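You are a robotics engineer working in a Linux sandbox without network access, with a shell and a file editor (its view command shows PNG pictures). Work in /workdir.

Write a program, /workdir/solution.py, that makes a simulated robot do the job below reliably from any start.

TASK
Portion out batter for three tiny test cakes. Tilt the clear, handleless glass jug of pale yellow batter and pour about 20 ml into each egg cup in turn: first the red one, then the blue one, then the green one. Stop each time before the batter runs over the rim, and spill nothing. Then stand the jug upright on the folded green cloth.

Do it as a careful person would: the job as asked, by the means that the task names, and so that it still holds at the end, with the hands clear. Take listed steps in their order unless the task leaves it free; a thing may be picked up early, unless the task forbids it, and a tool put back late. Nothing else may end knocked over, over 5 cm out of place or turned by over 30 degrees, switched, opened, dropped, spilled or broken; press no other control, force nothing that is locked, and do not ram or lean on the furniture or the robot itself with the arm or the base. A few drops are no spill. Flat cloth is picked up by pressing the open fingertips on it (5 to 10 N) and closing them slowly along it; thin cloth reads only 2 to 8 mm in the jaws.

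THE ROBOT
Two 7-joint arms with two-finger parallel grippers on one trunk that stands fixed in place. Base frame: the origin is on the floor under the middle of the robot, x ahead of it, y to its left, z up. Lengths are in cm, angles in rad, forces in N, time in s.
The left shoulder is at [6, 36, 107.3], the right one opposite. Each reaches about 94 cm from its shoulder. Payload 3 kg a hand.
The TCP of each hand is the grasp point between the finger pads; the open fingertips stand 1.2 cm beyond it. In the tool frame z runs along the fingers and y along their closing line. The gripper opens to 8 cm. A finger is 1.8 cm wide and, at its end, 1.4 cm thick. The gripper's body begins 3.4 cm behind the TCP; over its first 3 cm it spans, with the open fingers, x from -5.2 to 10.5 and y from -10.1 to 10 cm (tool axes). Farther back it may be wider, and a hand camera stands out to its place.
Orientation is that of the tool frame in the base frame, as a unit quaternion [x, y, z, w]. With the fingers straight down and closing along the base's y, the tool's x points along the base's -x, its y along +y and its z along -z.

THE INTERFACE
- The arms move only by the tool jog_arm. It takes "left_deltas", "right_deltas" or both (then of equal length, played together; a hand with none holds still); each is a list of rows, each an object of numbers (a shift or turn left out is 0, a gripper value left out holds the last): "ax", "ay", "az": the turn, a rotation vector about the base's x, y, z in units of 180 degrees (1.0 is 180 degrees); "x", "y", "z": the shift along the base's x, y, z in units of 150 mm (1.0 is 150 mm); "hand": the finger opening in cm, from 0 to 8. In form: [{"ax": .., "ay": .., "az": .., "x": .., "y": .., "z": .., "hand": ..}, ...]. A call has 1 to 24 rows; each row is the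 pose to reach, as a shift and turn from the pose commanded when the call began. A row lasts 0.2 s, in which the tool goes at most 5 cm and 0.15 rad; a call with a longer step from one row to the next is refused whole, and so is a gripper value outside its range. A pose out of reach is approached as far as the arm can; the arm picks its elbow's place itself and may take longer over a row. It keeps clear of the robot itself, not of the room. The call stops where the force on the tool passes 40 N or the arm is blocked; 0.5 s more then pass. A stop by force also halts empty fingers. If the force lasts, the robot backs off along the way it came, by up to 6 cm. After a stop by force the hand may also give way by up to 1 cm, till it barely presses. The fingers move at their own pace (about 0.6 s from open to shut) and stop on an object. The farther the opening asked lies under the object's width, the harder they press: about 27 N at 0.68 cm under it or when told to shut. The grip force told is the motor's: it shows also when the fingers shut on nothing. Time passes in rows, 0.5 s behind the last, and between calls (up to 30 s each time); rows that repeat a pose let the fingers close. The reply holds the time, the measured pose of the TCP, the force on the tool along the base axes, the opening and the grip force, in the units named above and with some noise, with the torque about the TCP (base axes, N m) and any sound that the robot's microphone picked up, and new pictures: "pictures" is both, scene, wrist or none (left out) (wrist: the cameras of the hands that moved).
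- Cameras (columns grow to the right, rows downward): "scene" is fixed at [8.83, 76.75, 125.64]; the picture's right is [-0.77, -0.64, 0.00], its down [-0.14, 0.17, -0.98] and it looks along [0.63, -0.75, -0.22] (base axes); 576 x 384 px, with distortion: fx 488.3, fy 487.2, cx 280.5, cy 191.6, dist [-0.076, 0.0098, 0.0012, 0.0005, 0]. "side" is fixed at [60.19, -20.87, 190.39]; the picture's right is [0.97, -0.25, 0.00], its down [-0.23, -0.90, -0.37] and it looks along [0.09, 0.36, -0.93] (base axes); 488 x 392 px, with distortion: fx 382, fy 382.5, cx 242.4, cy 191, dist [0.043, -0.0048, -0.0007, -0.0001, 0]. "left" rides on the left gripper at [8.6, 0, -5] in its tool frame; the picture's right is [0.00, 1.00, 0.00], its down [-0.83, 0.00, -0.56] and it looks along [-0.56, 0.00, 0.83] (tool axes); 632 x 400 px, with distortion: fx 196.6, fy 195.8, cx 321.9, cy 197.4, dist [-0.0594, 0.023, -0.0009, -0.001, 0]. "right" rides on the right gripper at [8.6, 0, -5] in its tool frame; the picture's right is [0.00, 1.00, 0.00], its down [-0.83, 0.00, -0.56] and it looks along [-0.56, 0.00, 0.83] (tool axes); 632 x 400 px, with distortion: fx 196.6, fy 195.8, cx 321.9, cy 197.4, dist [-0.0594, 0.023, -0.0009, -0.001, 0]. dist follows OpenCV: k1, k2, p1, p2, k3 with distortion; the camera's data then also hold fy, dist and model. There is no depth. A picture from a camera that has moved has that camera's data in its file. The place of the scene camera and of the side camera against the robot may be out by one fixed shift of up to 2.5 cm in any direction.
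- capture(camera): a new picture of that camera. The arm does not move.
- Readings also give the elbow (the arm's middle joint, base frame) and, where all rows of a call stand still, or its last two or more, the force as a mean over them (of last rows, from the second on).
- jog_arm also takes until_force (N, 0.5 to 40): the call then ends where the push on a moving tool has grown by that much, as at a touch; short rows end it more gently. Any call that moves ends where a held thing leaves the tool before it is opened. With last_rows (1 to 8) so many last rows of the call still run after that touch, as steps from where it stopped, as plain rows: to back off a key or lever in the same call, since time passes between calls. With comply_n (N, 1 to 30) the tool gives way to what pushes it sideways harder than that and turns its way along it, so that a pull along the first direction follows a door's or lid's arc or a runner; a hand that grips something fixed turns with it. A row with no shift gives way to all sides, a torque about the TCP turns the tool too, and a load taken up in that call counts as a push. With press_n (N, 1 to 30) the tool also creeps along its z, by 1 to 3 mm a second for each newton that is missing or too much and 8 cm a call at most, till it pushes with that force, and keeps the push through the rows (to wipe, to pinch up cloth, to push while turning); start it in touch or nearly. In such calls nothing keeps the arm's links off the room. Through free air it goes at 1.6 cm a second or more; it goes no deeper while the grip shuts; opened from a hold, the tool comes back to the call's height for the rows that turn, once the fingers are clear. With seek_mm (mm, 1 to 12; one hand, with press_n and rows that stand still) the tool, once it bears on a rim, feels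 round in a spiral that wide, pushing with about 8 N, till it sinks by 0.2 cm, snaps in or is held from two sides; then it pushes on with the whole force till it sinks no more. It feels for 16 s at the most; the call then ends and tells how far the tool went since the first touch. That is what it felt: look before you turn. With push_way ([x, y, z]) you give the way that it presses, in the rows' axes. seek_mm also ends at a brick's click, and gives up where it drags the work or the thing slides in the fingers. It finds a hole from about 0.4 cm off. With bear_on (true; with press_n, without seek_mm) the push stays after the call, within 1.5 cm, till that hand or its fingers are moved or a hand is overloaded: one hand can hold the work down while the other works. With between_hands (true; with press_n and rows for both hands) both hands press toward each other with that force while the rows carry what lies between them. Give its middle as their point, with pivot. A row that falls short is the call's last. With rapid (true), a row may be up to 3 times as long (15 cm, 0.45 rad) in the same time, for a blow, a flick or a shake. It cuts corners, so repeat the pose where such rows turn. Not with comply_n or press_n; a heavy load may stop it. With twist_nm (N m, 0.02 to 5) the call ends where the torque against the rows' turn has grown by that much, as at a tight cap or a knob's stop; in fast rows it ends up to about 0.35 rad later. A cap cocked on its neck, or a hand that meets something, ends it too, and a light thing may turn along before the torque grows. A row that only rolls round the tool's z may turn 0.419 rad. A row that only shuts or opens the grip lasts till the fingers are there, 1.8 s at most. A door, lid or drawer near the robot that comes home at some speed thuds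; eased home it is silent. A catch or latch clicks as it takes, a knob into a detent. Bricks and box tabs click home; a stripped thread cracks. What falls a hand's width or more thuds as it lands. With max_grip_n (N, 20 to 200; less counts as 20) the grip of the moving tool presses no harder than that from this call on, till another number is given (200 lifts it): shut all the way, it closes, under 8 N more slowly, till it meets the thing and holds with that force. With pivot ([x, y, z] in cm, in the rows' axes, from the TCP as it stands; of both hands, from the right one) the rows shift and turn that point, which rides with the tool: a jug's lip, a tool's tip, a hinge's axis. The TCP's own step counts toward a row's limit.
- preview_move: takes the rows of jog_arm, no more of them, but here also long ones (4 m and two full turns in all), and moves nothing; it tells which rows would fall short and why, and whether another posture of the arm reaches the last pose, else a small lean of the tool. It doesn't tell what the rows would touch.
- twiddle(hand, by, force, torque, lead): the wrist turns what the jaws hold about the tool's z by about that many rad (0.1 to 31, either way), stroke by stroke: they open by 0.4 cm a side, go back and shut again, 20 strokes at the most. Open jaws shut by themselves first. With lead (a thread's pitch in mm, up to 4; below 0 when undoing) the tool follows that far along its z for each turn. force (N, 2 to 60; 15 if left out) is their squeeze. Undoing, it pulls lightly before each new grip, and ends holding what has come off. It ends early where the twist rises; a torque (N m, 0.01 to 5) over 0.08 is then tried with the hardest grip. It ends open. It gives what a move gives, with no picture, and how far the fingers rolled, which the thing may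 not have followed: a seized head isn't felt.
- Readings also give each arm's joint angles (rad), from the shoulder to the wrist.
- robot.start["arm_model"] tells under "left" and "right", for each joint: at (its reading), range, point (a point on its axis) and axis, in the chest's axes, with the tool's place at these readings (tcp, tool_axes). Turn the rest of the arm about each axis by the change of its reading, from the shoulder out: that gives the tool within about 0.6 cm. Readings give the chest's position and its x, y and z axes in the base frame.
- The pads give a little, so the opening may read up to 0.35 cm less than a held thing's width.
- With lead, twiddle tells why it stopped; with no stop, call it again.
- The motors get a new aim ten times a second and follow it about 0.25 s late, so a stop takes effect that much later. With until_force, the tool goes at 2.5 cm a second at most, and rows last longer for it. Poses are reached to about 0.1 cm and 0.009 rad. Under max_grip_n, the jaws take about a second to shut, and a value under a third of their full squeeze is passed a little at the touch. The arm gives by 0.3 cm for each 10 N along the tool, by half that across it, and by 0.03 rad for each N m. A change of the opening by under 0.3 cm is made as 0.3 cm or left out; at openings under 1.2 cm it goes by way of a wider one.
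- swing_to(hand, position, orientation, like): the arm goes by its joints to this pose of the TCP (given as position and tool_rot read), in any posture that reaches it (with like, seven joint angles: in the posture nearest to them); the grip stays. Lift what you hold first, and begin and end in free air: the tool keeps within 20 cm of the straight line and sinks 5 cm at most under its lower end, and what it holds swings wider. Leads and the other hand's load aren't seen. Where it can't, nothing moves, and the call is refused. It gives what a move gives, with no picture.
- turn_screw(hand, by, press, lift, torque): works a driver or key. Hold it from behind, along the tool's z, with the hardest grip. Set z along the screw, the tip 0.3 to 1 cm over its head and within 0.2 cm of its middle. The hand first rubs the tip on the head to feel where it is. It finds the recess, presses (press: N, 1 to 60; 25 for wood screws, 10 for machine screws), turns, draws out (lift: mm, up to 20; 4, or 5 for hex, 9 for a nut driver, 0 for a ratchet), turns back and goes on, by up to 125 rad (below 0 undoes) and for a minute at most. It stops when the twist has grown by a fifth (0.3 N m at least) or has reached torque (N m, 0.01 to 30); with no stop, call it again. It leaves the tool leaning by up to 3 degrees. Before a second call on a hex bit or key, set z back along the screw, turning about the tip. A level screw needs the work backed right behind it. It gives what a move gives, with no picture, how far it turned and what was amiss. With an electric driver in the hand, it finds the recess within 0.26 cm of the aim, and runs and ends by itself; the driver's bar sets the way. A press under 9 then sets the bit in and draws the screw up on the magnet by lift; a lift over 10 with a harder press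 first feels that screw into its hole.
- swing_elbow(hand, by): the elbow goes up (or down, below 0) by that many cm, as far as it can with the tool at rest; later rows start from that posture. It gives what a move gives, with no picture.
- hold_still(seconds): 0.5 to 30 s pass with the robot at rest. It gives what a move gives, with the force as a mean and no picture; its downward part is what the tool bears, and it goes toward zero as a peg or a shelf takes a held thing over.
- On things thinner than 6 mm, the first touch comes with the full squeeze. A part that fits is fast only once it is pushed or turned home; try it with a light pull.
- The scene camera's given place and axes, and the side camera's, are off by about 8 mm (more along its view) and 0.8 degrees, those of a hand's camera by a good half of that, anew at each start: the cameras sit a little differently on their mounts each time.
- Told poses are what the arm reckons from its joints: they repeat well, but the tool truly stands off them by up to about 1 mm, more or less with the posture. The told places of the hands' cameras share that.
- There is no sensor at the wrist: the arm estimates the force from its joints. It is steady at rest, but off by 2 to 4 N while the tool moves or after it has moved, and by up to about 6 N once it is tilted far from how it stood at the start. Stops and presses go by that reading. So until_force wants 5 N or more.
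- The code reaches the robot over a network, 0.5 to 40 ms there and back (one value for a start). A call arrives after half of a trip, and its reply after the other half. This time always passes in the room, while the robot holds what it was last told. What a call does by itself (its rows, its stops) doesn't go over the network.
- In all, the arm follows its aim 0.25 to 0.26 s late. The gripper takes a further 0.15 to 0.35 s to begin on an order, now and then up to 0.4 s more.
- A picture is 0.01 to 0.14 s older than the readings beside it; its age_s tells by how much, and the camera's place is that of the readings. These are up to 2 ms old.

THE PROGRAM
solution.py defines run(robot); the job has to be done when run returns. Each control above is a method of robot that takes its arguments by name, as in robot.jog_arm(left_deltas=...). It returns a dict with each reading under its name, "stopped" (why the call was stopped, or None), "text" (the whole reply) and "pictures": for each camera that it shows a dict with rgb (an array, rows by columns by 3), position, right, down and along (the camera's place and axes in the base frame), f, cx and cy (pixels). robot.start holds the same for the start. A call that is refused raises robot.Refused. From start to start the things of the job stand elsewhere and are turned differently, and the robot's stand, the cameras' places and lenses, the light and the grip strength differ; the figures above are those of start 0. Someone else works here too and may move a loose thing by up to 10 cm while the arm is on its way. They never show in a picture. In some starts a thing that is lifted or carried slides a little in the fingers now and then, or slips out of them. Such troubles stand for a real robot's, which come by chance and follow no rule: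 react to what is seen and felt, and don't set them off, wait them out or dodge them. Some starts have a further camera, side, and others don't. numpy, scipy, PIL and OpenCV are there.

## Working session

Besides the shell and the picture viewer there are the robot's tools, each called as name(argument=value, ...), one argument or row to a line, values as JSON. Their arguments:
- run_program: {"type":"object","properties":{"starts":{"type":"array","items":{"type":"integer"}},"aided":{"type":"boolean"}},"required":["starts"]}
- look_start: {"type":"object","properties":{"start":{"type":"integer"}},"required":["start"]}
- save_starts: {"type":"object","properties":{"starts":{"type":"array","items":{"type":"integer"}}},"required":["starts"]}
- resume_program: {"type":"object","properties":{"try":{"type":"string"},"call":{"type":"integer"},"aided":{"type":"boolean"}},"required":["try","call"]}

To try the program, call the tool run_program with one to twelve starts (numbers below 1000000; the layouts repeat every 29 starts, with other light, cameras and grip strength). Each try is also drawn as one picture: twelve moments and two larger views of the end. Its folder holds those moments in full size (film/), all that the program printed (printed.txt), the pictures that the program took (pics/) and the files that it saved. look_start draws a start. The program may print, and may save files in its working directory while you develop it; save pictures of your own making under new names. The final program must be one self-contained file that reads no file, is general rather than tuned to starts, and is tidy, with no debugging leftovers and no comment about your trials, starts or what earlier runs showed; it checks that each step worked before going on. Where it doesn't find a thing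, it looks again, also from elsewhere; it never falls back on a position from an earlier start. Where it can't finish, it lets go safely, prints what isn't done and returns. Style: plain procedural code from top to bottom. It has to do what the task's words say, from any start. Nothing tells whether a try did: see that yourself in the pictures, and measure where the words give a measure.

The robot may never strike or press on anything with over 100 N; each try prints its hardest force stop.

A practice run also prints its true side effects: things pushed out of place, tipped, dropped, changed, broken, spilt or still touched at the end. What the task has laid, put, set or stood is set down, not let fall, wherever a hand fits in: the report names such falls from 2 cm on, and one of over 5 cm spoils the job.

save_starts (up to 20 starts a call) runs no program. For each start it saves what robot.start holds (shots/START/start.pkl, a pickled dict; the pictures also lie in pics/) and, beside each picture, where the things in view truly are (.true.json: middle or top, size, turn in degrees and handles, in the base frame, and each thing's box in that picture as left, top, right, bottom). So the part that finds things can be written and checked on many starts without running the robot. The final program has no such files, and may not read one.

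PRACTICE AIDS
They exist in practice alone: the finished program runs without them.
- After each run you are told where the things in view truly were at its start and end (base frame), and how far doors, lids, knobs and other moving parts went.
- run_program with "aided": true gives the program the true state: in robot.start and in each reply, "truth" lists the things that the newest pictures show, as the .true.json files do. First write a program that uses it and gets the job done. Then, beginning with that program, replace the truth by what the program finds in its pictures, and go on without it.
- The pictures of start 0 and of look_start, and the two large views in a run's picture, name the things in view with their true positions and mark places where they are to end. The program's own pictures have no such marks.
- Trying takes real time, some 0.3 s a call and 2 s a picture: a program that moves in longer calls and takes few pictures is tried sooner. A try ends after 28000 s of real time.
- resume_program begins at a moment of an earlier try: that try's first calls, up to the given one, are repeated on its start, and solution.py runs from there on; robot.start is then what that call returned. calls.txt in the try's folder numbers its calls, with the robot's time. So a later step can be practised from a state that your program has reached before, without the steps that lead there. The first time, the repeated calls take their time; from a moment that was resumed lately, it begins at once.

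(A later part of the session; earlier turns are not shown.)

View /workdir/pics/m1.png

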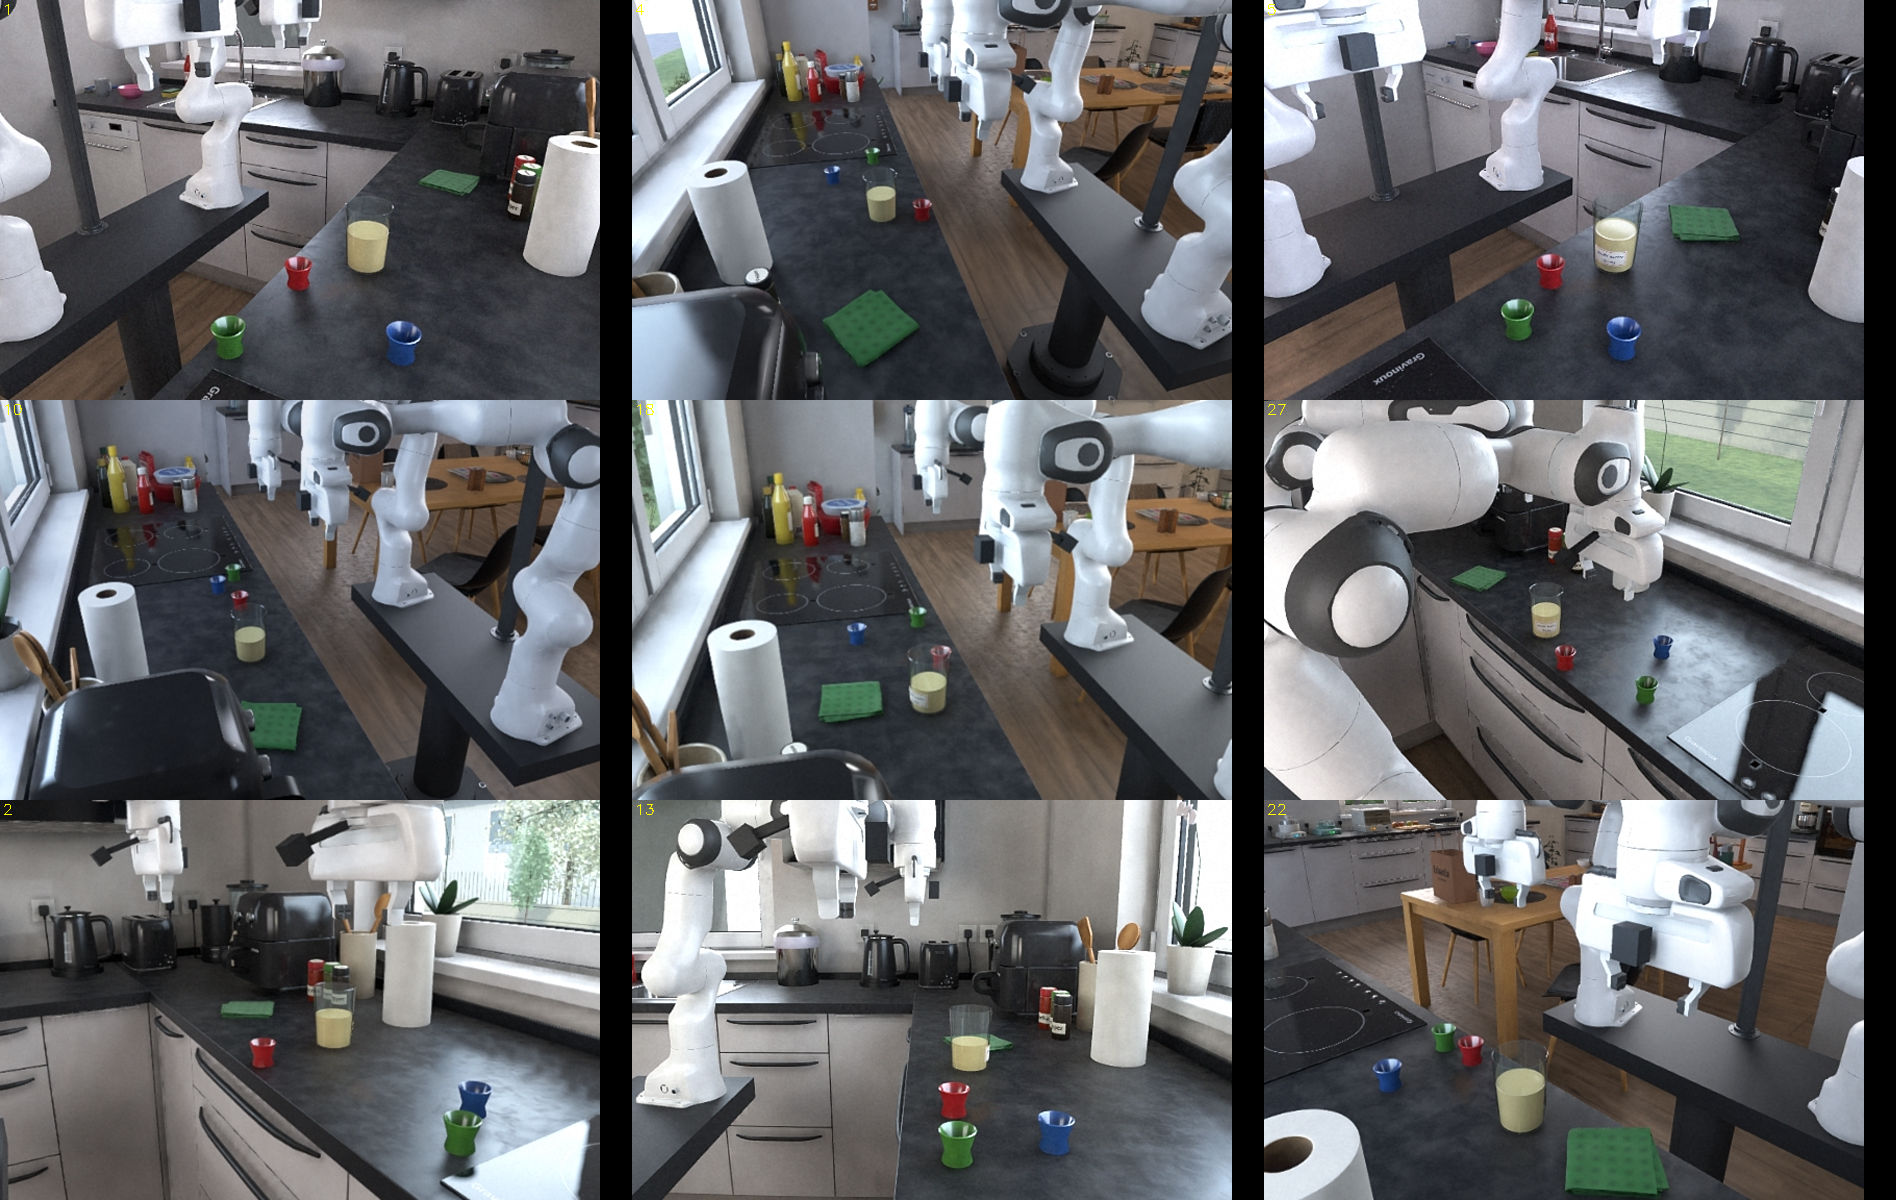

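View /workdir/pics/m.png

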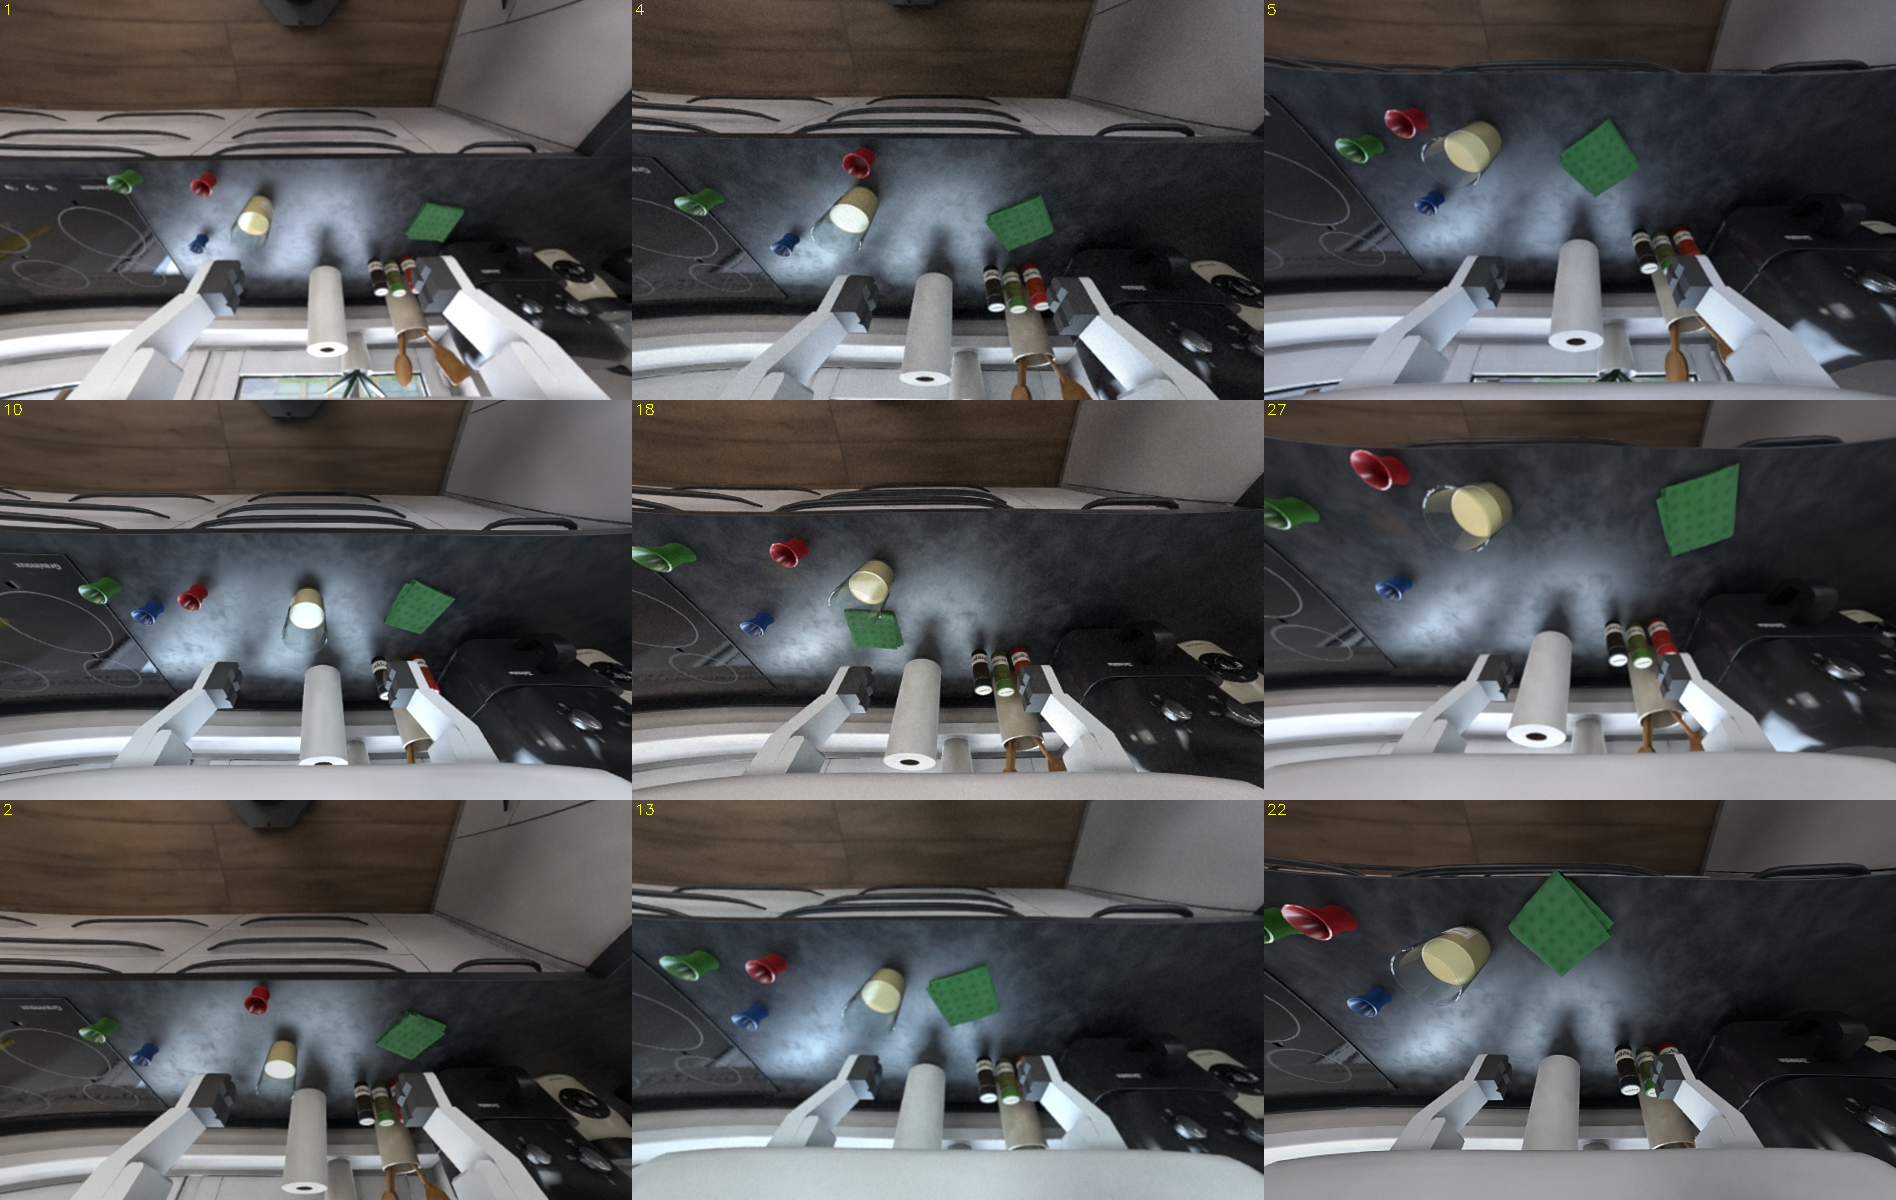

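```bash
cd /workdir; cat > kin.py <<'E'
import numpy as np,pickle
from scipy.spatial.transform import Rotation as Rot
def rodr(a,t):
    K=np.array([[0,-a[2],a[1]],[a[2],0,-a[0]],[-a[1],a[0],0]])
    return np.eye(3)+np.sin(t)*K+(1-np.cos(t))*K@K
def model(st,h):
    m=st['arm_model'][h]; C=np.array(st['chest axes']).T; c=np.array(st['chest position'])
    ax=np.array(m['axis'])@C.T; ax/=np.linalg.norm(ax,axis=1)[:,None]
    return dict(at=np.array(m['at']),lo=np.array(m['range'])[:,0],hi=np.array(m['range'])[:,1],pt=np.array(m['point'])@C.T+c,ax=ax,tcp=C@np.array(m['tcp'])+c,R=C@np.array(m['tool_axes']).T)
def fk(m,q):
    R=np.eye(3);t=np.zeros(3);P=[];A=[]
    for i in range(7):
        p=R@m['pt'][i]+t;a=R@m['ax'][i];P.append(p);A.append(a)
        Q=rodr(a,q[i]-m['at'][i]);R=Q@R;t=Q@(t-p)+p
    return R@m['tcp']+t,R@m['R'],np.array(P),np.array(A)
def ik(m,p,R,q,n=60):
    q=np.array(q,float)
    for k in range(n):
        t,T,P,A=fk(m,q)
        e=np.r_[(p-t)/30,Rot.from_matrix(R@T.T).as_rotvec()]
        if np.abs(e).max()<1e-3: return q,True
        J=np.vstack([np.cross(A,t-P).T/30,A.T])
        d=J.T@np.linalg.solve(J@J.T+0.003*np.eye(6),e)
        d*=min(1,0.4/np.abs(d).max())
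        q=np.clip(q+d,m['lo'],m['hi'])
    return q,False
def tool(yaw,pitch,roll=0):
    "z heading yaw, pitched down by pitch, camera up"
    R0=np.array([[0,0,1],[0,-1,0],[1,0,0.]])
    return Rot.from_euler('ZY',[yaw,pitch]).as_matrix()@R0@Rot.from_euler('z',roll).as_matrix()
E
cat > k1.py <<'E'
from kin import *
st=pickle.load(open('shots/0/start.pkl','rb'))
np.set_printoptions(precision=2,suppress=True,linewidth=200)
m=model(st,'right')
print(fk(m,np.zeros(7)))
m=model(st,'left')
print(fk(m,np.zeros(7)))
m=model(st,'right')
rng=np.random.default_rng(0)
for p,yaw,pit in [((72,17,98),38,0),((72,17,98),10,0),((72,17,98),70,0),((62,3,98),35,0),((62,3,98),0,0),((62,3,98),70,0)]:
    S=[]
    for k in range(150):
        q,ok=ik(m,np.array(p,float),tool(np.radians(yaw),np.radians(pit)),rng.uniform(m['lo'],m['hi']))
        if ok:
            t,T,P,A=fk(m,q); S.append((P[4][2],P[3][2],q,P))
    S.sort(key=lambda s:-s[0])
    print(p,yaw,pit,len(S))
    for s in S[::max(1,len(S)//8)]: print('   wrist',s[3][4],'elbow',s[3][3],s[2])
E
python3 k1.py
```

```text
(array([ -2.81, -36.  , 197.99]), array([[ 1.,  0., -0.],
       [-0.,  1., -0.],
       [ 0.,  0.,  1.]]), array([[  5.99, -36.  , 107.3 ],
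       [  5.99, -36.  , 107.3 ],
       [  6.  , -36.  , 138.9 ],
       [ 14.24, -36.  , 138.9 ],
       [  5.99, -36.01, 177.29],
       [  5.99, -36.01, 177.29],
       [ -2.81, -36.  , 187.99]]), array([[ 0.,  0.,  1.],
       [ 0.,  1.,  0.],
       [-0.,  0.,  1.],
       [ 0.,  1.,  0.],
       [ 0., -0.,  1.],
       [ 0.,  1.,  0.],
       [-0., -0.,  1.]]))
(array([ -2.78,  36.  , 198.  ]), array([[ 1.,  0.,  0.],
       [-0.,  1.,  0.],
       [-0., -0.,  1.]]), array([[  6.01,  36.  , 107.3 ],
       [  6.01,  36.  , 107.3 ],
       [  6.01,  36.  , 138.9 ],
       [ 14.26,  36.  , 138.9 ],
       [  6.02,  36.  , 177.3 ],
       [  6.02,  36.  , 177.3 ],
       [ -2.78,  36.  , 188.  ]]), array([[ 0.,  0., -1.],
       [ 0.,  1.,  0.],
       [-0., -0., -1.],
       [ 0.,  1., -0.],
       [-0., -0., -1.],
       [ 0.,  1., -0.],
       [-0., -0., -1.]]))
(72, 17, 98) 38 0 0
(72, 17, 98) 10 0 32
   wrist [ 52.04  10.97 106.44] elbow [ 16.56  -5.31 110.82] [-1.65 -1.4   1.79  1.3  -1.5   0.17 -0.29]
   wrist [ 52.17  10.17 106.16] elbow [ 20.26  -8.95 118.74] [-1.86 -1.02  2.36  1.34 -1.96  0.53 -0.38]
   wrist [ 52.28   9.59 105.9 ] elbow [ 15.77  -4.89 105.73] [-1.62 -1.63  1.54  1.36 -1.05 -0.02 -0.46]
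   wrist [ 52.41   9.   105.59] elbow [ 24.56 -13.42 121.85] [-2.18 -0.86  2.86  1.38 -2.2   0.76 -0.53]
   wrist [ 52.54   8.1  104.96] elbow [ 28.09 -17.24 122.34] [ 0.67  0.84  0.13  1.41 -2.37  0.9  -0.66]
   wrist [ 52.67   7.43 104.37] elbow [ 30.66 -20.14 121.65] [-2.69 -0.88 -2.72  1.43 -2.5   0.99 -0.76]
   wrist [ 52.83   6.47 103.28] elbow [ 34.12 -24.26 119.02] [ 0.2   1.02  0.79  1.46 -2.69  1.11 -0.93]
   wrist [ 52.97   5.73 102.09] elbow [ 36.51 -27.44 115.17] [ 0.05  1.19  1.04  1.48 -2.86  1.18 -1.09]
(72, 17, 98) 70 0 35
   wrist [ 61.66  -1.27 106.08] elbow [ 37.39 -30.91 114.71] [-0.07  1.22  1.11  1.31  1.62  0.35  0.4 ]
   wrist [ 61.38  -1.17 105.96] elbow [ 38.34 -32.68 110.3 ] [-0.15  1.42  1.37  1.33  1.32  0.17  0.44]
   wrist [ 59.81  -0.59 104.91] elbow [ 30.01 -19.56 122.1 ] [ 0.61  0.85 -0.04  1.39  2.28  0.9   0.67]
   wrist [ 59.36  -0.44 104.5 ] elbow [ 28.28 -17.07 121.83] [-2.36 -0.86  2.86  1.41  2.38  0.98  0.74]
   wrist [ 58.97  -0.29 104.11] elbow [ 26.85 -15.07 121.21] [ 0.91  0.9  -0.46  1.42  2.47  1.04  0.8 ]
   wrist [ 57.9    0.09 102.66] elbow [ 22.83  -9.86 117.27] [-1.93 -1.09  2.24  1.46  2.73  1.19  1.01]
   wrist [ 57.47   0.26 101.82] elbow [ 21.17  -7.97 114.37] [-1.84 -1.22  2.07  1.47  2.86  1.24  1.12]
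   wrist [ 57.47   0.26 101.82] elbow [ 21.17  -7.97 114.37] [ 1.3   1.22 -1.07  1.47  2.86  1.24  1.12]
   wrist [ 57.47   0.26 101.82] elbow [ 21.17  -7.97 114.36] [ 1.3   1.22 -1.07  1.47  2.86  1.24  1.12]
(62, 3, 98) 35 0 0
(62, 3, 98) 0 0 42
   wrist [ 41.3    2.52 106.78] elbow [  5.45  -6.07 120.34] [-1.29 -1.07  1.86  1.99 -1.89  0.44 -0.05]
   wrist [ 41.3   -0.71 105.98] elbow [ 19.67 -20.16 132.37] [ 0.91  0.44 -0.14  2.08 -2.23  1.11 -0.44]
   wrist [ 41.28  -1.42 105.62] elbow [ 23.12 -23.82 132.29] [ 0.5   0.45  0.3   2.1  -2.32  1.23 -0.52]
   wrist [ 41.29  -2.46 104.9 ] elbow [ 28.08 -29.27 130.39] [ 0.04  0.59  0.79  2.13 -2.46  1.39 -0.67]
   wrist [ 41.3   -3.48 103.95] elbow [ 32.25 -34.24 126.63] [-0.21  0.79  1.06  2.15 -2.62  1.52 -0.83]
   wrist [ 41.3   -4.69 102.27] elbow [ 36.19 -39.79 119.13] [-0.39  1.11  1.25  2.18 -2.86  1.64 -1.06]
   wrist [ 41.3   -4.7  102.25] elbow [ 36.22 -39.85 119.04] [-0.39  1.11  1.26  2.18 -2.86  1.64 -1.07]
   wrist [41.3   1.78 89.29] elbow [  8.15  -3.5  109.68] [ 1.72  1.36 -1.03  1.89  1.36 -0.58 -3.  ]
   wrist [41.3   1.78 89.29] elbow [  8.15  -3.51 109.68] [-1.42 -1.36  2.11  1.89  1.36 -0.58 -3.  ]
(62, 3, 98) 70 0 40
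   wrist [ 54.5  -16.3  106.79] elbow [ 34.08 -47.37 119.46] [ 2.49 -1.11 -1.84  1.99  1.86  0.41  0.05]
   wrist [ 53.25 -15.86 106.62] elbow [ 31.4  -41.24 127.14] [-0.48  0.76  1.03  2.03  2.    0.71  0.2 ]
   wrist [ 51.14 -15.08 105.82] elbow [ 24.71 -26.79 132.42] [ 0.47  0.44 -0.04  2.09  2.26  1.16  0.47]
   wrist [ 50.2  -14.75 105.24] elbow [ 21.52 -20.46 131.46] [ 1.    0.51 -0.6   2.12  2.39  1.33  0.6 ]
   wrist [ 48.36 -14.07 103.39] elbow [ 15.3   -9.6  124.11] [-1.64 -0.91  1.99  2.16  2.7   1.58  0.91]
   wrist [ 47.77 -13.85 102.43] elbow [ 13.29  -6.75 119.84] [ 1.59  1.08 -1.24  2.17  2.84  1.64  1.04]
   wrist [ 47.67 -13.81 102.22] elbow [ 12.92  -6.27 118.9 ] [-1.54 -1.12  1.88  2.18  2.86  1.65  1.07]
   wrist [ 52.84 -15.7   89.48] elbow [ 36.31 -47.88 104.77] [-0.61  1.55  1.17  1.91 -1.42 -0.4  -3.39]
```

```bash
cd /workdir; cat > base.py <<'E'
import json,time
def pose(r,h): return np.array(r[h+'_position'],float),Rot.from_quat(r[h+'_tool_rot']).as_matrix()
def rows_to(p0,R0,p1,R1,step=3.0,turn=0.1,hand=None):
    v=Rot.from_matrix(R1@R0.T).as_rotvec(); d=p1-p0
    n=int(max(1,np.ceil(np.linalg.norm(d)/step),np.ceil(np.linalg.norm(v)/turn)))
    return n,d,v
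class S: pass
def go(robot,h,p,R,step=3.0,turn=0.1,hand=None,**kw):
    p0,R0=S.cmd[h]; p=np.array(p,float)
    n,d,v=rows_to(p0,R0,p,R,step,turn)
    k0=0
    while k0<n:
        k1=min(n,k0+24); rows=[]
        for k in range(k0+1,k1+1):
            f=(k-k0)/n; row=dict(zip(['x','y','z','ax','ay','az'],[float(x) for x in np.r_[d*f/15,v*f/np.pi]]))
            if hand is not None: row['hand']=hand
            rows.append(row)
        r=robot.jog_arm(**{h+'_deltas':rows},**kw); k0=k1
        if r['stopped']: print('STOP',r['stopped']); break
    S.cmd[h]=(p,R); S.r=r
    pp,RR=pose(r,h)
    print('go',h,np.round(p,2),'err',np.round(pp-p,2),round(Rot.from_matrix(RR@R.T).magnitude(),4),'q',r[h+'_joint angles'],'F',r[h+'_wrist_force'],'w',r[h+'_width'],'t',r['clock'])
    return r
def swing(robot,h,p,R,like=None):
    kw={} if like is None else dict(like=[float(x) for x in like])
    r=robot.swing_to(hand=h,position=[float(x) for x in p],orientation=[float(x) for x in Rot.from_matrix(R).as_quat()],**kw)
    S.cmd[h]=(np.array(p,float),R); S.r=r
    print('swing',r['text'])
    return r
def init(robot):
    S.cmd={h:pose(robot.start,h) for h in ('left','right')}; S.r=robot.start
def campose(c,R): return np.array(c,float)-R@np.array([8.6,0,-5])
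rad=np.radians
E
cat > e1.py <<'E'
def run(robot):
    init(robot); st=robot.start
    print(st['truth'])
    m=model(st,'right')
    jug=np.array([72.5,17.4,91.0]); cup=np.array([68.1,-2.8,91.0])
    go(robot,'left',S.cmd['left'][0]+[-5,22,8],S.cmd['left'][1])
    R=tool(rad(70),rad(45)); p=np.array([64,-8,116.])
    q,ok=ik(m,p,R,[0.5,0.4,0,2,1.5,1,0.4]); print(q,ok)
    swing(robot,'right',p,R,q)
    def shot():
        r=robot.capture(camera='right'); return r
    r=shot(); print(r['text']); print(r['truth'])
    # cup from above
    R=tool(rad(70),rad(56)); go(robot,'right',campose(cup+[0,0,19],R),R); shot()
    R=tool(rad(70),rad(30)); go(robot,'right',campose(cup+[-2.5,-7,20],R),R); shot()
    R=tool(rad(70),rad(56)); go(robot,'right',campose(cup+[0,0,33],R),R); shot()
    go(robot,'right',campose(jug+[0,0,27],R),R); shot()
    u=np.array([np.cos(rad(70)),np.sin(rad(70)),0])
    go(robot,'right',jug-u*12+[0,0,20],tool(rad(70),rad(20))); shot()
    R=tool(rad(70),0)
    go(robot,'right',jug-u*12+[0,0,12],R); shot()
    go(robot,'right',jug-u*7+[0,0,12],R); shot()
    r=robot.capture(camera='scene');r=robot.capture(camera='side')
E
cat kin.py base.py e1.py > solution.py
```

```text
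(no output)
```

run_program(
  starts=[0],
  aided=true,
)

```text
start 0: the program ran to its end; ended at 17 s after 19 calls; force stops 0; side effects: none; picture: runs/003_start0/film.png
truly, at the start (base frame, cm): jug of waffle batter middle [72.5, 17.4, 97.0], turned -79.0 degrees; egg cup middle [68.1, -2.8, 93.1], turned 109.0 degrees; egg cup middle [83.4, -10.3, 93.1], turned -121.0 degrees; egg cup middle [64.7, -21.2, 93.1], turned -42.0 degrees; folded cleaning cloth middle [79.2, 38.9, 91.8], turned 153.0 degrees; hob power key middle [64.4, -48.0, 91.6], slid to -0.0 (shut 0.0, open 0.2); hob minus key middle [64.4, -52.0, 91.6], slid to -0.0 (shut 0.0, open 0.2)
truly, at the end (base frame, cm): jug of waffle batter middle [72.5, 17.4, 97.0], turned -79.0 degrees; egg cup middle [68.1, -2.8, 93.1], turned 109.0 degrees; egg cup middle [83.4, -10.3, 93.1], turned -121.0 degrees; egg cup middle [64.7, -21.2, 93.1], turned -42.0 degrees; folded cleaning cloth middle [79.2, 38.9, 91.8], turned 153.0 degrees; top tableware drawer middle [81.8, 16.8, 77.4], slid to 0.0 (shut 0.0, open 45.0); kitchen roll middle [103.0, 20.0, 102.5], turned -90.0 degrees; pepper jar middle [95.5, 36.5, 96.5], turned -70.0 degrees; marjoram jar middle [96.5, 42.0, 96.5], turned -70.0 degrees; paprika jar middle [95.0, 47.5, 96.5], turned -70.0 degrees
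truly, parts that move: hob power key slides from 0 (shut) to 2 (open) mm: -0 at the start, -0 to -0 on the way, -0 at the end; hob minus key slides from 0 (shut) to 2 (open) mm: -0 at the start, -0 to -0 on the way, -0 at the end; top tableware drawer slides from 0 (shut) to 450 (open) mm: 0 at the start, 0 to 0 on the way, 0 at the end
3331  1.98391222  0.88808049  0.77748427
  1.72501026] True
swing clock: 4.9
left_position: [46.01, 42.34, 132.25]
left_tool_rot: [0.001, 1.0, 0.0, 0.001]
left_wrist_force: [-0.4, -0.8, -0.8]
left_wrist_torque: [0.05, -0.07, -0.04]
left_width: 8.0
left_grip_force: 0.1
left_joint angles: [0.002, -0.421, -0.115, 1.85, -0.047, 1.707, -0.112]
left_elbow: [0.6, 37.0, 139.5]
right_position: [63.97, -7.97, 115.97]
right_tool_rot: [0.758, 0.529, 0.312, -0.219]
right_wrist_force: [0.1, 0.7, 0.8]
right_wrist_torque: [-0.17, -0.09, 0.02]
right_width: 8.0
right_grip_force: 0.1
right_joint angles: [0.319, 0.03, 0.033, 1.984, 0.878, 0.775, 1.735]
right_elbow: [14.6, -32.88, 138.59]
chest position: [0.01, 0.01, 107.3]
chest axes: [[1.0, 0.0, -0.0001], [0.0, 1.0, -0.0001], [0.0001, 0.0001, 1.0]]
taken
[{'name': 'jug of waffle batter', 'centre': [72.5, 17.4, 97.0], 'size': [8.4, 8.0, 12.0], 'yaw': -79.0, 'tilt': 0, 'foot_top_z': [91.0, 103.0]}, {'name': 'egg cup', 'centre': [68.1, -2.8, 93.1], 'size': [4.5, 4.6, 4.3], 'yaw': 109.0, 'tilt': 0, 'foot_top_z': [91.0, 95.3]}, {'name': 'egg cup', 'centre': [83.4, -10.3, 93.1], 'size': [4.5, 4.6, 4.3], 'yaw': -121.0, 'tilt': 0, 'foot_top_z': [91.0, 95.3]}, {'name': 'egg cup', 'centre': [64.7, -21.2, 93.1], 'size': [4.5, 4.6, 4.3], 'yaw': -42.0, 'tilt': 0, 'foot_top_z': [91.0, 95.3]}, {'name': 'folded cleaning cloth', 'centre': [79.2, 38.9, 91.8], 'size': [12.9, 13.4, 1.6], 'yaw': 153.0, 'tilt': 0, 'foot_top_z':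 [90.9, 92.7]}]
go right [ 66.62  -6.87 101.05] err [ 0.02 -0.02  0.05] 0.0067 q [0.354, 0.297, 0.044, 1.953, 0.78, 0.616, 1.721] F [0.1, -0.2, 0.0] w 8.0 t 6.6
go right [ 65.61  -9.77 101.05] err [-0.03  0.04  0.05] 0.0022 q [0.138, 0.251, 0.166, 2.077, 1.531, 0.735, 1.0] F [-1.7, -1.1, 0.4] w 8.0 t 8.2
go right [ 66.62  -6.87 115.05] err [0.03 0.   0.01] 0.0056 q [0.284, 0.148, 0.087, 1.813, 0.571, 0.852, 1.981] F [0.1, 2.9, 0.7] w 8.0 t 9.8
go right [ 71.02  13.33 109.05] err [-0.01  0.02  0.07] 0.002 q [1.044, 0.749, -0.689, 1.223, 0.993, 0.974, 2.075] F [0.6, -0.8, 0.7] w 8.0 t 12.0
go right [ 68.4    6.12 111.  ] err [-0.01  0.09  0.07] 0.0072 q [0.902, 0.387, -0.452, 1.756, 1.798, 0.77, 1.162] F [0.2, 0.1, 0.0] w 8.0 t 14.0
go right [ 68.4    6.12 103.  ] err [ 0.03 -0.   -0.06] 0.0042 q [0.787, 0.543, -0.389, 1.843, 2.292, 1.147, 0.705] F [0.5, -0.3, -0.1] w 8.0 t 15.5
go right [ 70.11  10.82 103.  ] err [ 0.   -0.04  0.05] 0.0042 q [0.796, 0.639, -0.351, 1.677, 2.321, 1.066, 0.744] F [1.0, -1.0, -0.5] w 8.0 t 16.5
```

```bash
cd /workdir; ls runs/003_start0 runs/003_start0/pics; cat runs/003_start0/calls.txt; cat > mt.py <<'E'
import sys,cv2,numpy as np
# mt.py cols scale [crop=x0,y0,x1,y1] files
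cols=int(sys.argv[1]); sc=float(sys.argv[2]); fs=sys.argv[3:]; crop=None
if fs[0].startswith('crop='): crop=[int(a) for a in fs[0][5:].split(',')]; fs=fs[1:]
t=[]
for f in fs:
    im=cv2.imread(f)
    if crop: im=im[crop[1]:crop[3],crop[0]:crop[2]]
    im=cv2.resize(im,None,fx=sc,fy=sc,interpolation=cv2.INTER_CUBIC if sc>=1 else cv2.INTER_AREA)
    cv2.putText(im,f.split('/')[-1][:-4],(2,14),0,0.5,(0,255,255),1); t.append(im)
H=max(i.shape[0] for i in t);W=max(i.shape[1] for i in t)
t=[cv2.copyMakeBorder(i,0,H-i.shape[0],0,W-i.shape[1],0) for i in t]
while len(t)%cols: t.append(t[0]*0)
cv2.imwrite('pics/m.png',np.vstack([np.hstack(t[i:i+cols]) for i in range(0,len(t),cols)]))
E
python3 mt.py 3 1 $(ls runs/003_start0/pics/*_right.png | tail -8) $(ls runs/003_start0/pics/*scene.png | tail -1)
```

```text
runs/003_start0:
calls.txt
film
film.png
pics
printed.txt
solution.py

runs/003_start0/pics:
000_left.json
000_left.png
000_right.json
000_right.png
000_scene.json
000_scene.png
000_side.json
000_side.png
003_right.json
003_right.png
006_right.json
006_right.png
008_right.json
008_right.png
010_right.json
010_right.png
013_right.json
013_right.png
015_right.json
015_right.png
017_right.json
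017_right.png
019_right.json
019_right.png
020_scene.json
020_scene.png
021_side.json
021_side.png
1 2.1 s jog_arm
2 4.9 s swing_to
3 4.9 s capture
4 6.6 s jog_arm
5 6.7 s capture
6 8.2 s jog_arm
7 8.3 s capture
8 9.8 s jog_arm
9 9.8 s capture
10 12.0 s jog_arm
11 12.0 s capture
12 14.0 s jog_arm
13 14.0 s capture
14 15.5 s jog_arm
15 15.6 s capture
16 16.5 s jog_arm
17 16.5 s capture
18 16.6 s capture
19 16.6 s capture
```

View /workdir/pics/m.png

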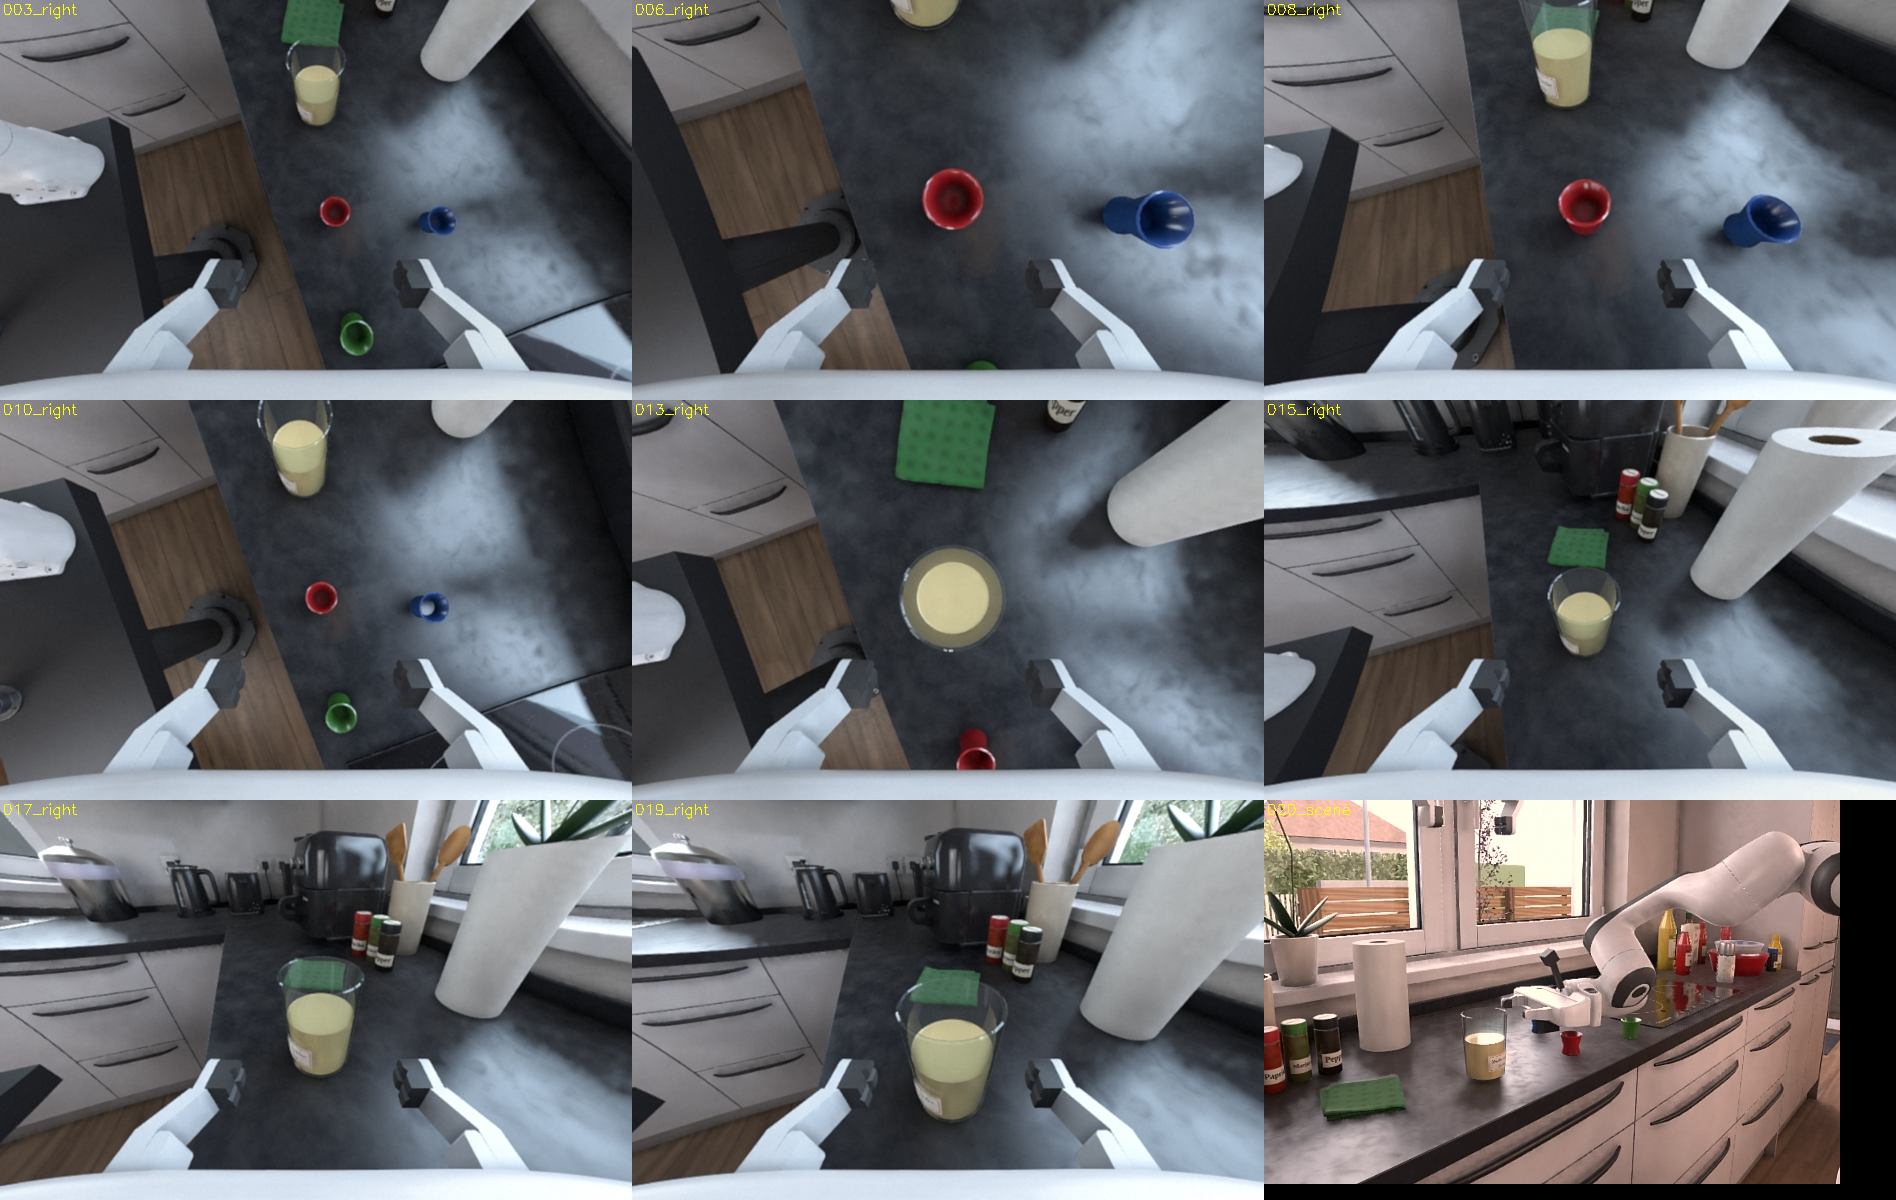

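```bash
cd /workdir; python3 - <<'E'
import cv2,numpy as np
d='runs/003_start0/pics/'
def c(f,x,y,h,s):
    im=cv2.imread(d+f)[y-h:y+h,x-h:x+h]; return cv2.resize(im,(s,s),interpolation=cv2.INTER_CUBIC)
m=np.vstack([np.hstack([c('013_right.png',321,198,70,630),c('019_right.png',320,250,84,630),c('017_right.png',320,217,70,630)]),np.hstack([c('006_right.png',321,198,45,630),c('006_right.png',518,218,55,630),c('008_right.png',321,206,45,630)])])
cv2.imwrite('pics/m.png',m)
E
```

```text
(no output)
```

View /workdir/pics/m.png

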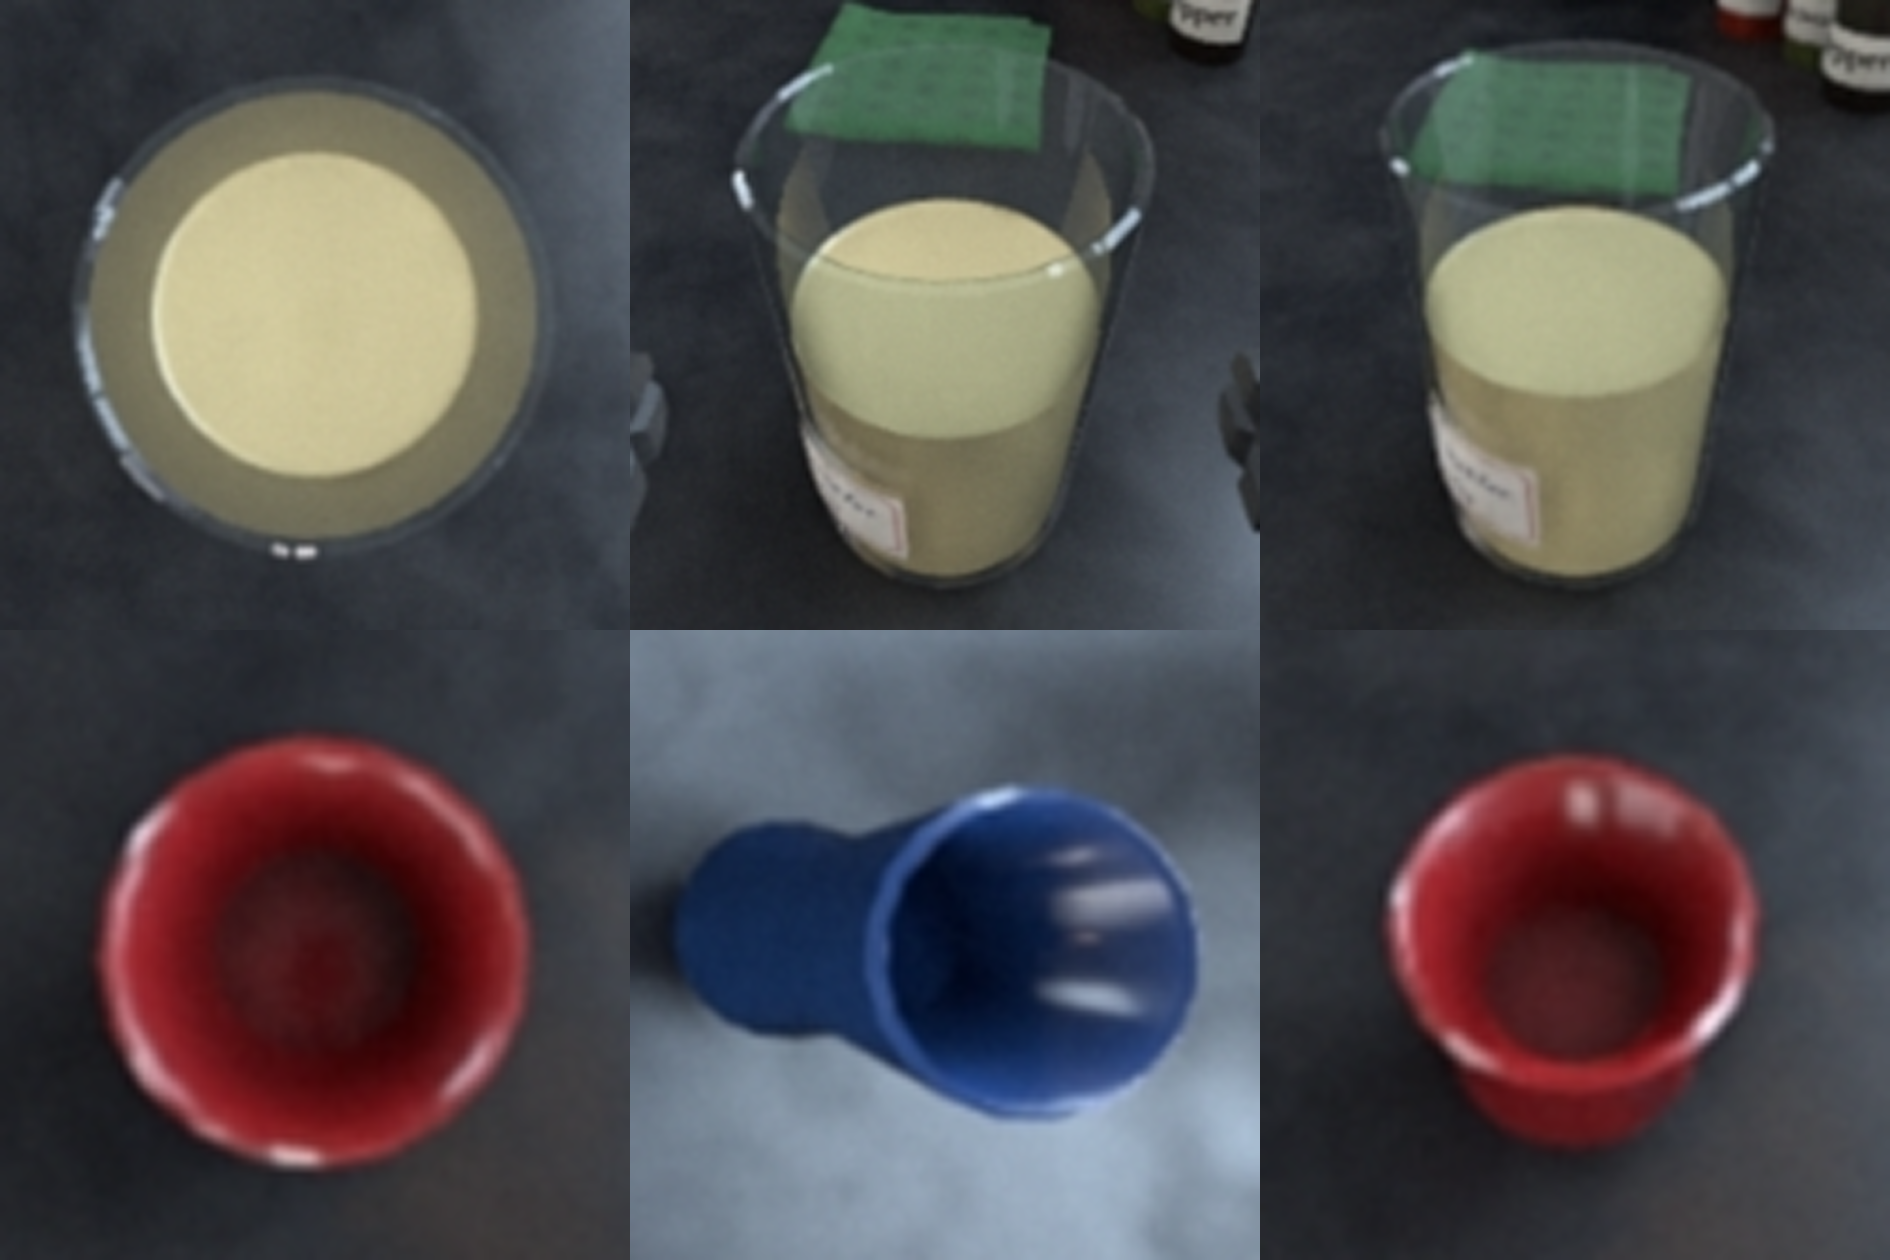

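```bash
cd /workdir; cat > camlib.py <<'E'
import json,cv2,numpy as np
def load(f):
    c=json.load(open(f[:-4]+'.json')); c={k:(np.array(v) if isinstance(v,list) else v) for k,v in c.items()}
    c['rgb']=cv2.imread(f)[...,::-1].copy(); return c
def project(c,P):
    d=np.asarray(P,float)-c['position']; z=d@c['along']; x=d@c['right']/z; y=d@c['down']/z
    k1,k2,p1,p2,k3=c['dist']; r2=x*x+y*y; s=1+r2*(k1+r2*(k2+r2*k3))
    return np.stack([c['cx']+c['f']*(x*s+2*p1*x*y+p2*(r2+2*x*x)),c['cy']+c['fy']*(y*s+p1*(r2+2*y*y)+2*p2*x*y)],-1)
def rays(c,uv):
    K=np.array([[c['f'],0,c['cx']],[0,c['fy'],c['cy']],[0,0,1]])
    n=cv2.undistortPointsIter(np.asarray(uv,float).reshape(-1,1,2),K,np.asarray(c['dist'],float),None,None,(3,30,1e-7)).reshape(-1,2)
    return n[:,:1]*c['right']+n[:,1:]*c['down']+c['along']
def onplane(c,uv,z):
    d=rays(c,uv); return c['position']+d*((z-c['position'][2])/d[:,2:])
def circle(x,y,z,r,n=90):
    a=np.linspace(0,2*np.pi,n); return np.stack([x+r*np.cos(a),y+r*np.sin(a),z+0*a],1)
E
python3 - <<'E'
from camlib import *
d='runs/003_start0/pics/'
# unwrap in (radius,height) of the tangent plane
outs=[]
for f in ['015_right.png','017_right.png','019_right.png','008_right.png','000_scene.png']:
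    c=load(d+f); J=np.array([72.5,17.4]); v=J-c['position'][:2]; D=np.linalg.norm(v); v/=D; n=np.array([v[1],-v[0]])
    r=np.arange(-5,5,0.025)[None,:]; z=np.arange(104,90,-0.025)[:,None]
    s=r/D; co=np.sqrt(1-s*s)
    X=J[0]+r*(co*n[0]-s*v[0])+0*z; Y=J[1]+r*(co*n[1]-s*v[1])+0*z
    uv=project(c,np.stack([X,Y,z+0*r],-1)).astype(np.float32)
    im=cv2.remap(c['rgb'],uv[...,0],uv[...,1],cv2.INTER_CUBIC)
    im=(255*(im/255.)**0.6).astype(np.uint8)
    for x in (-4,-3.5,-3,3,3.5,4): im[::6,int((x+5)/0.025)]=(255,0,0)
    for zz in range(91,104): im[int((104-zz)/0.025),::8]=(0,255,255)
    outs.append(im)
cv2.imwrite('pics/m.png',np.hstack(outs)[...,::-1])
E
```

```text
(no output)
```

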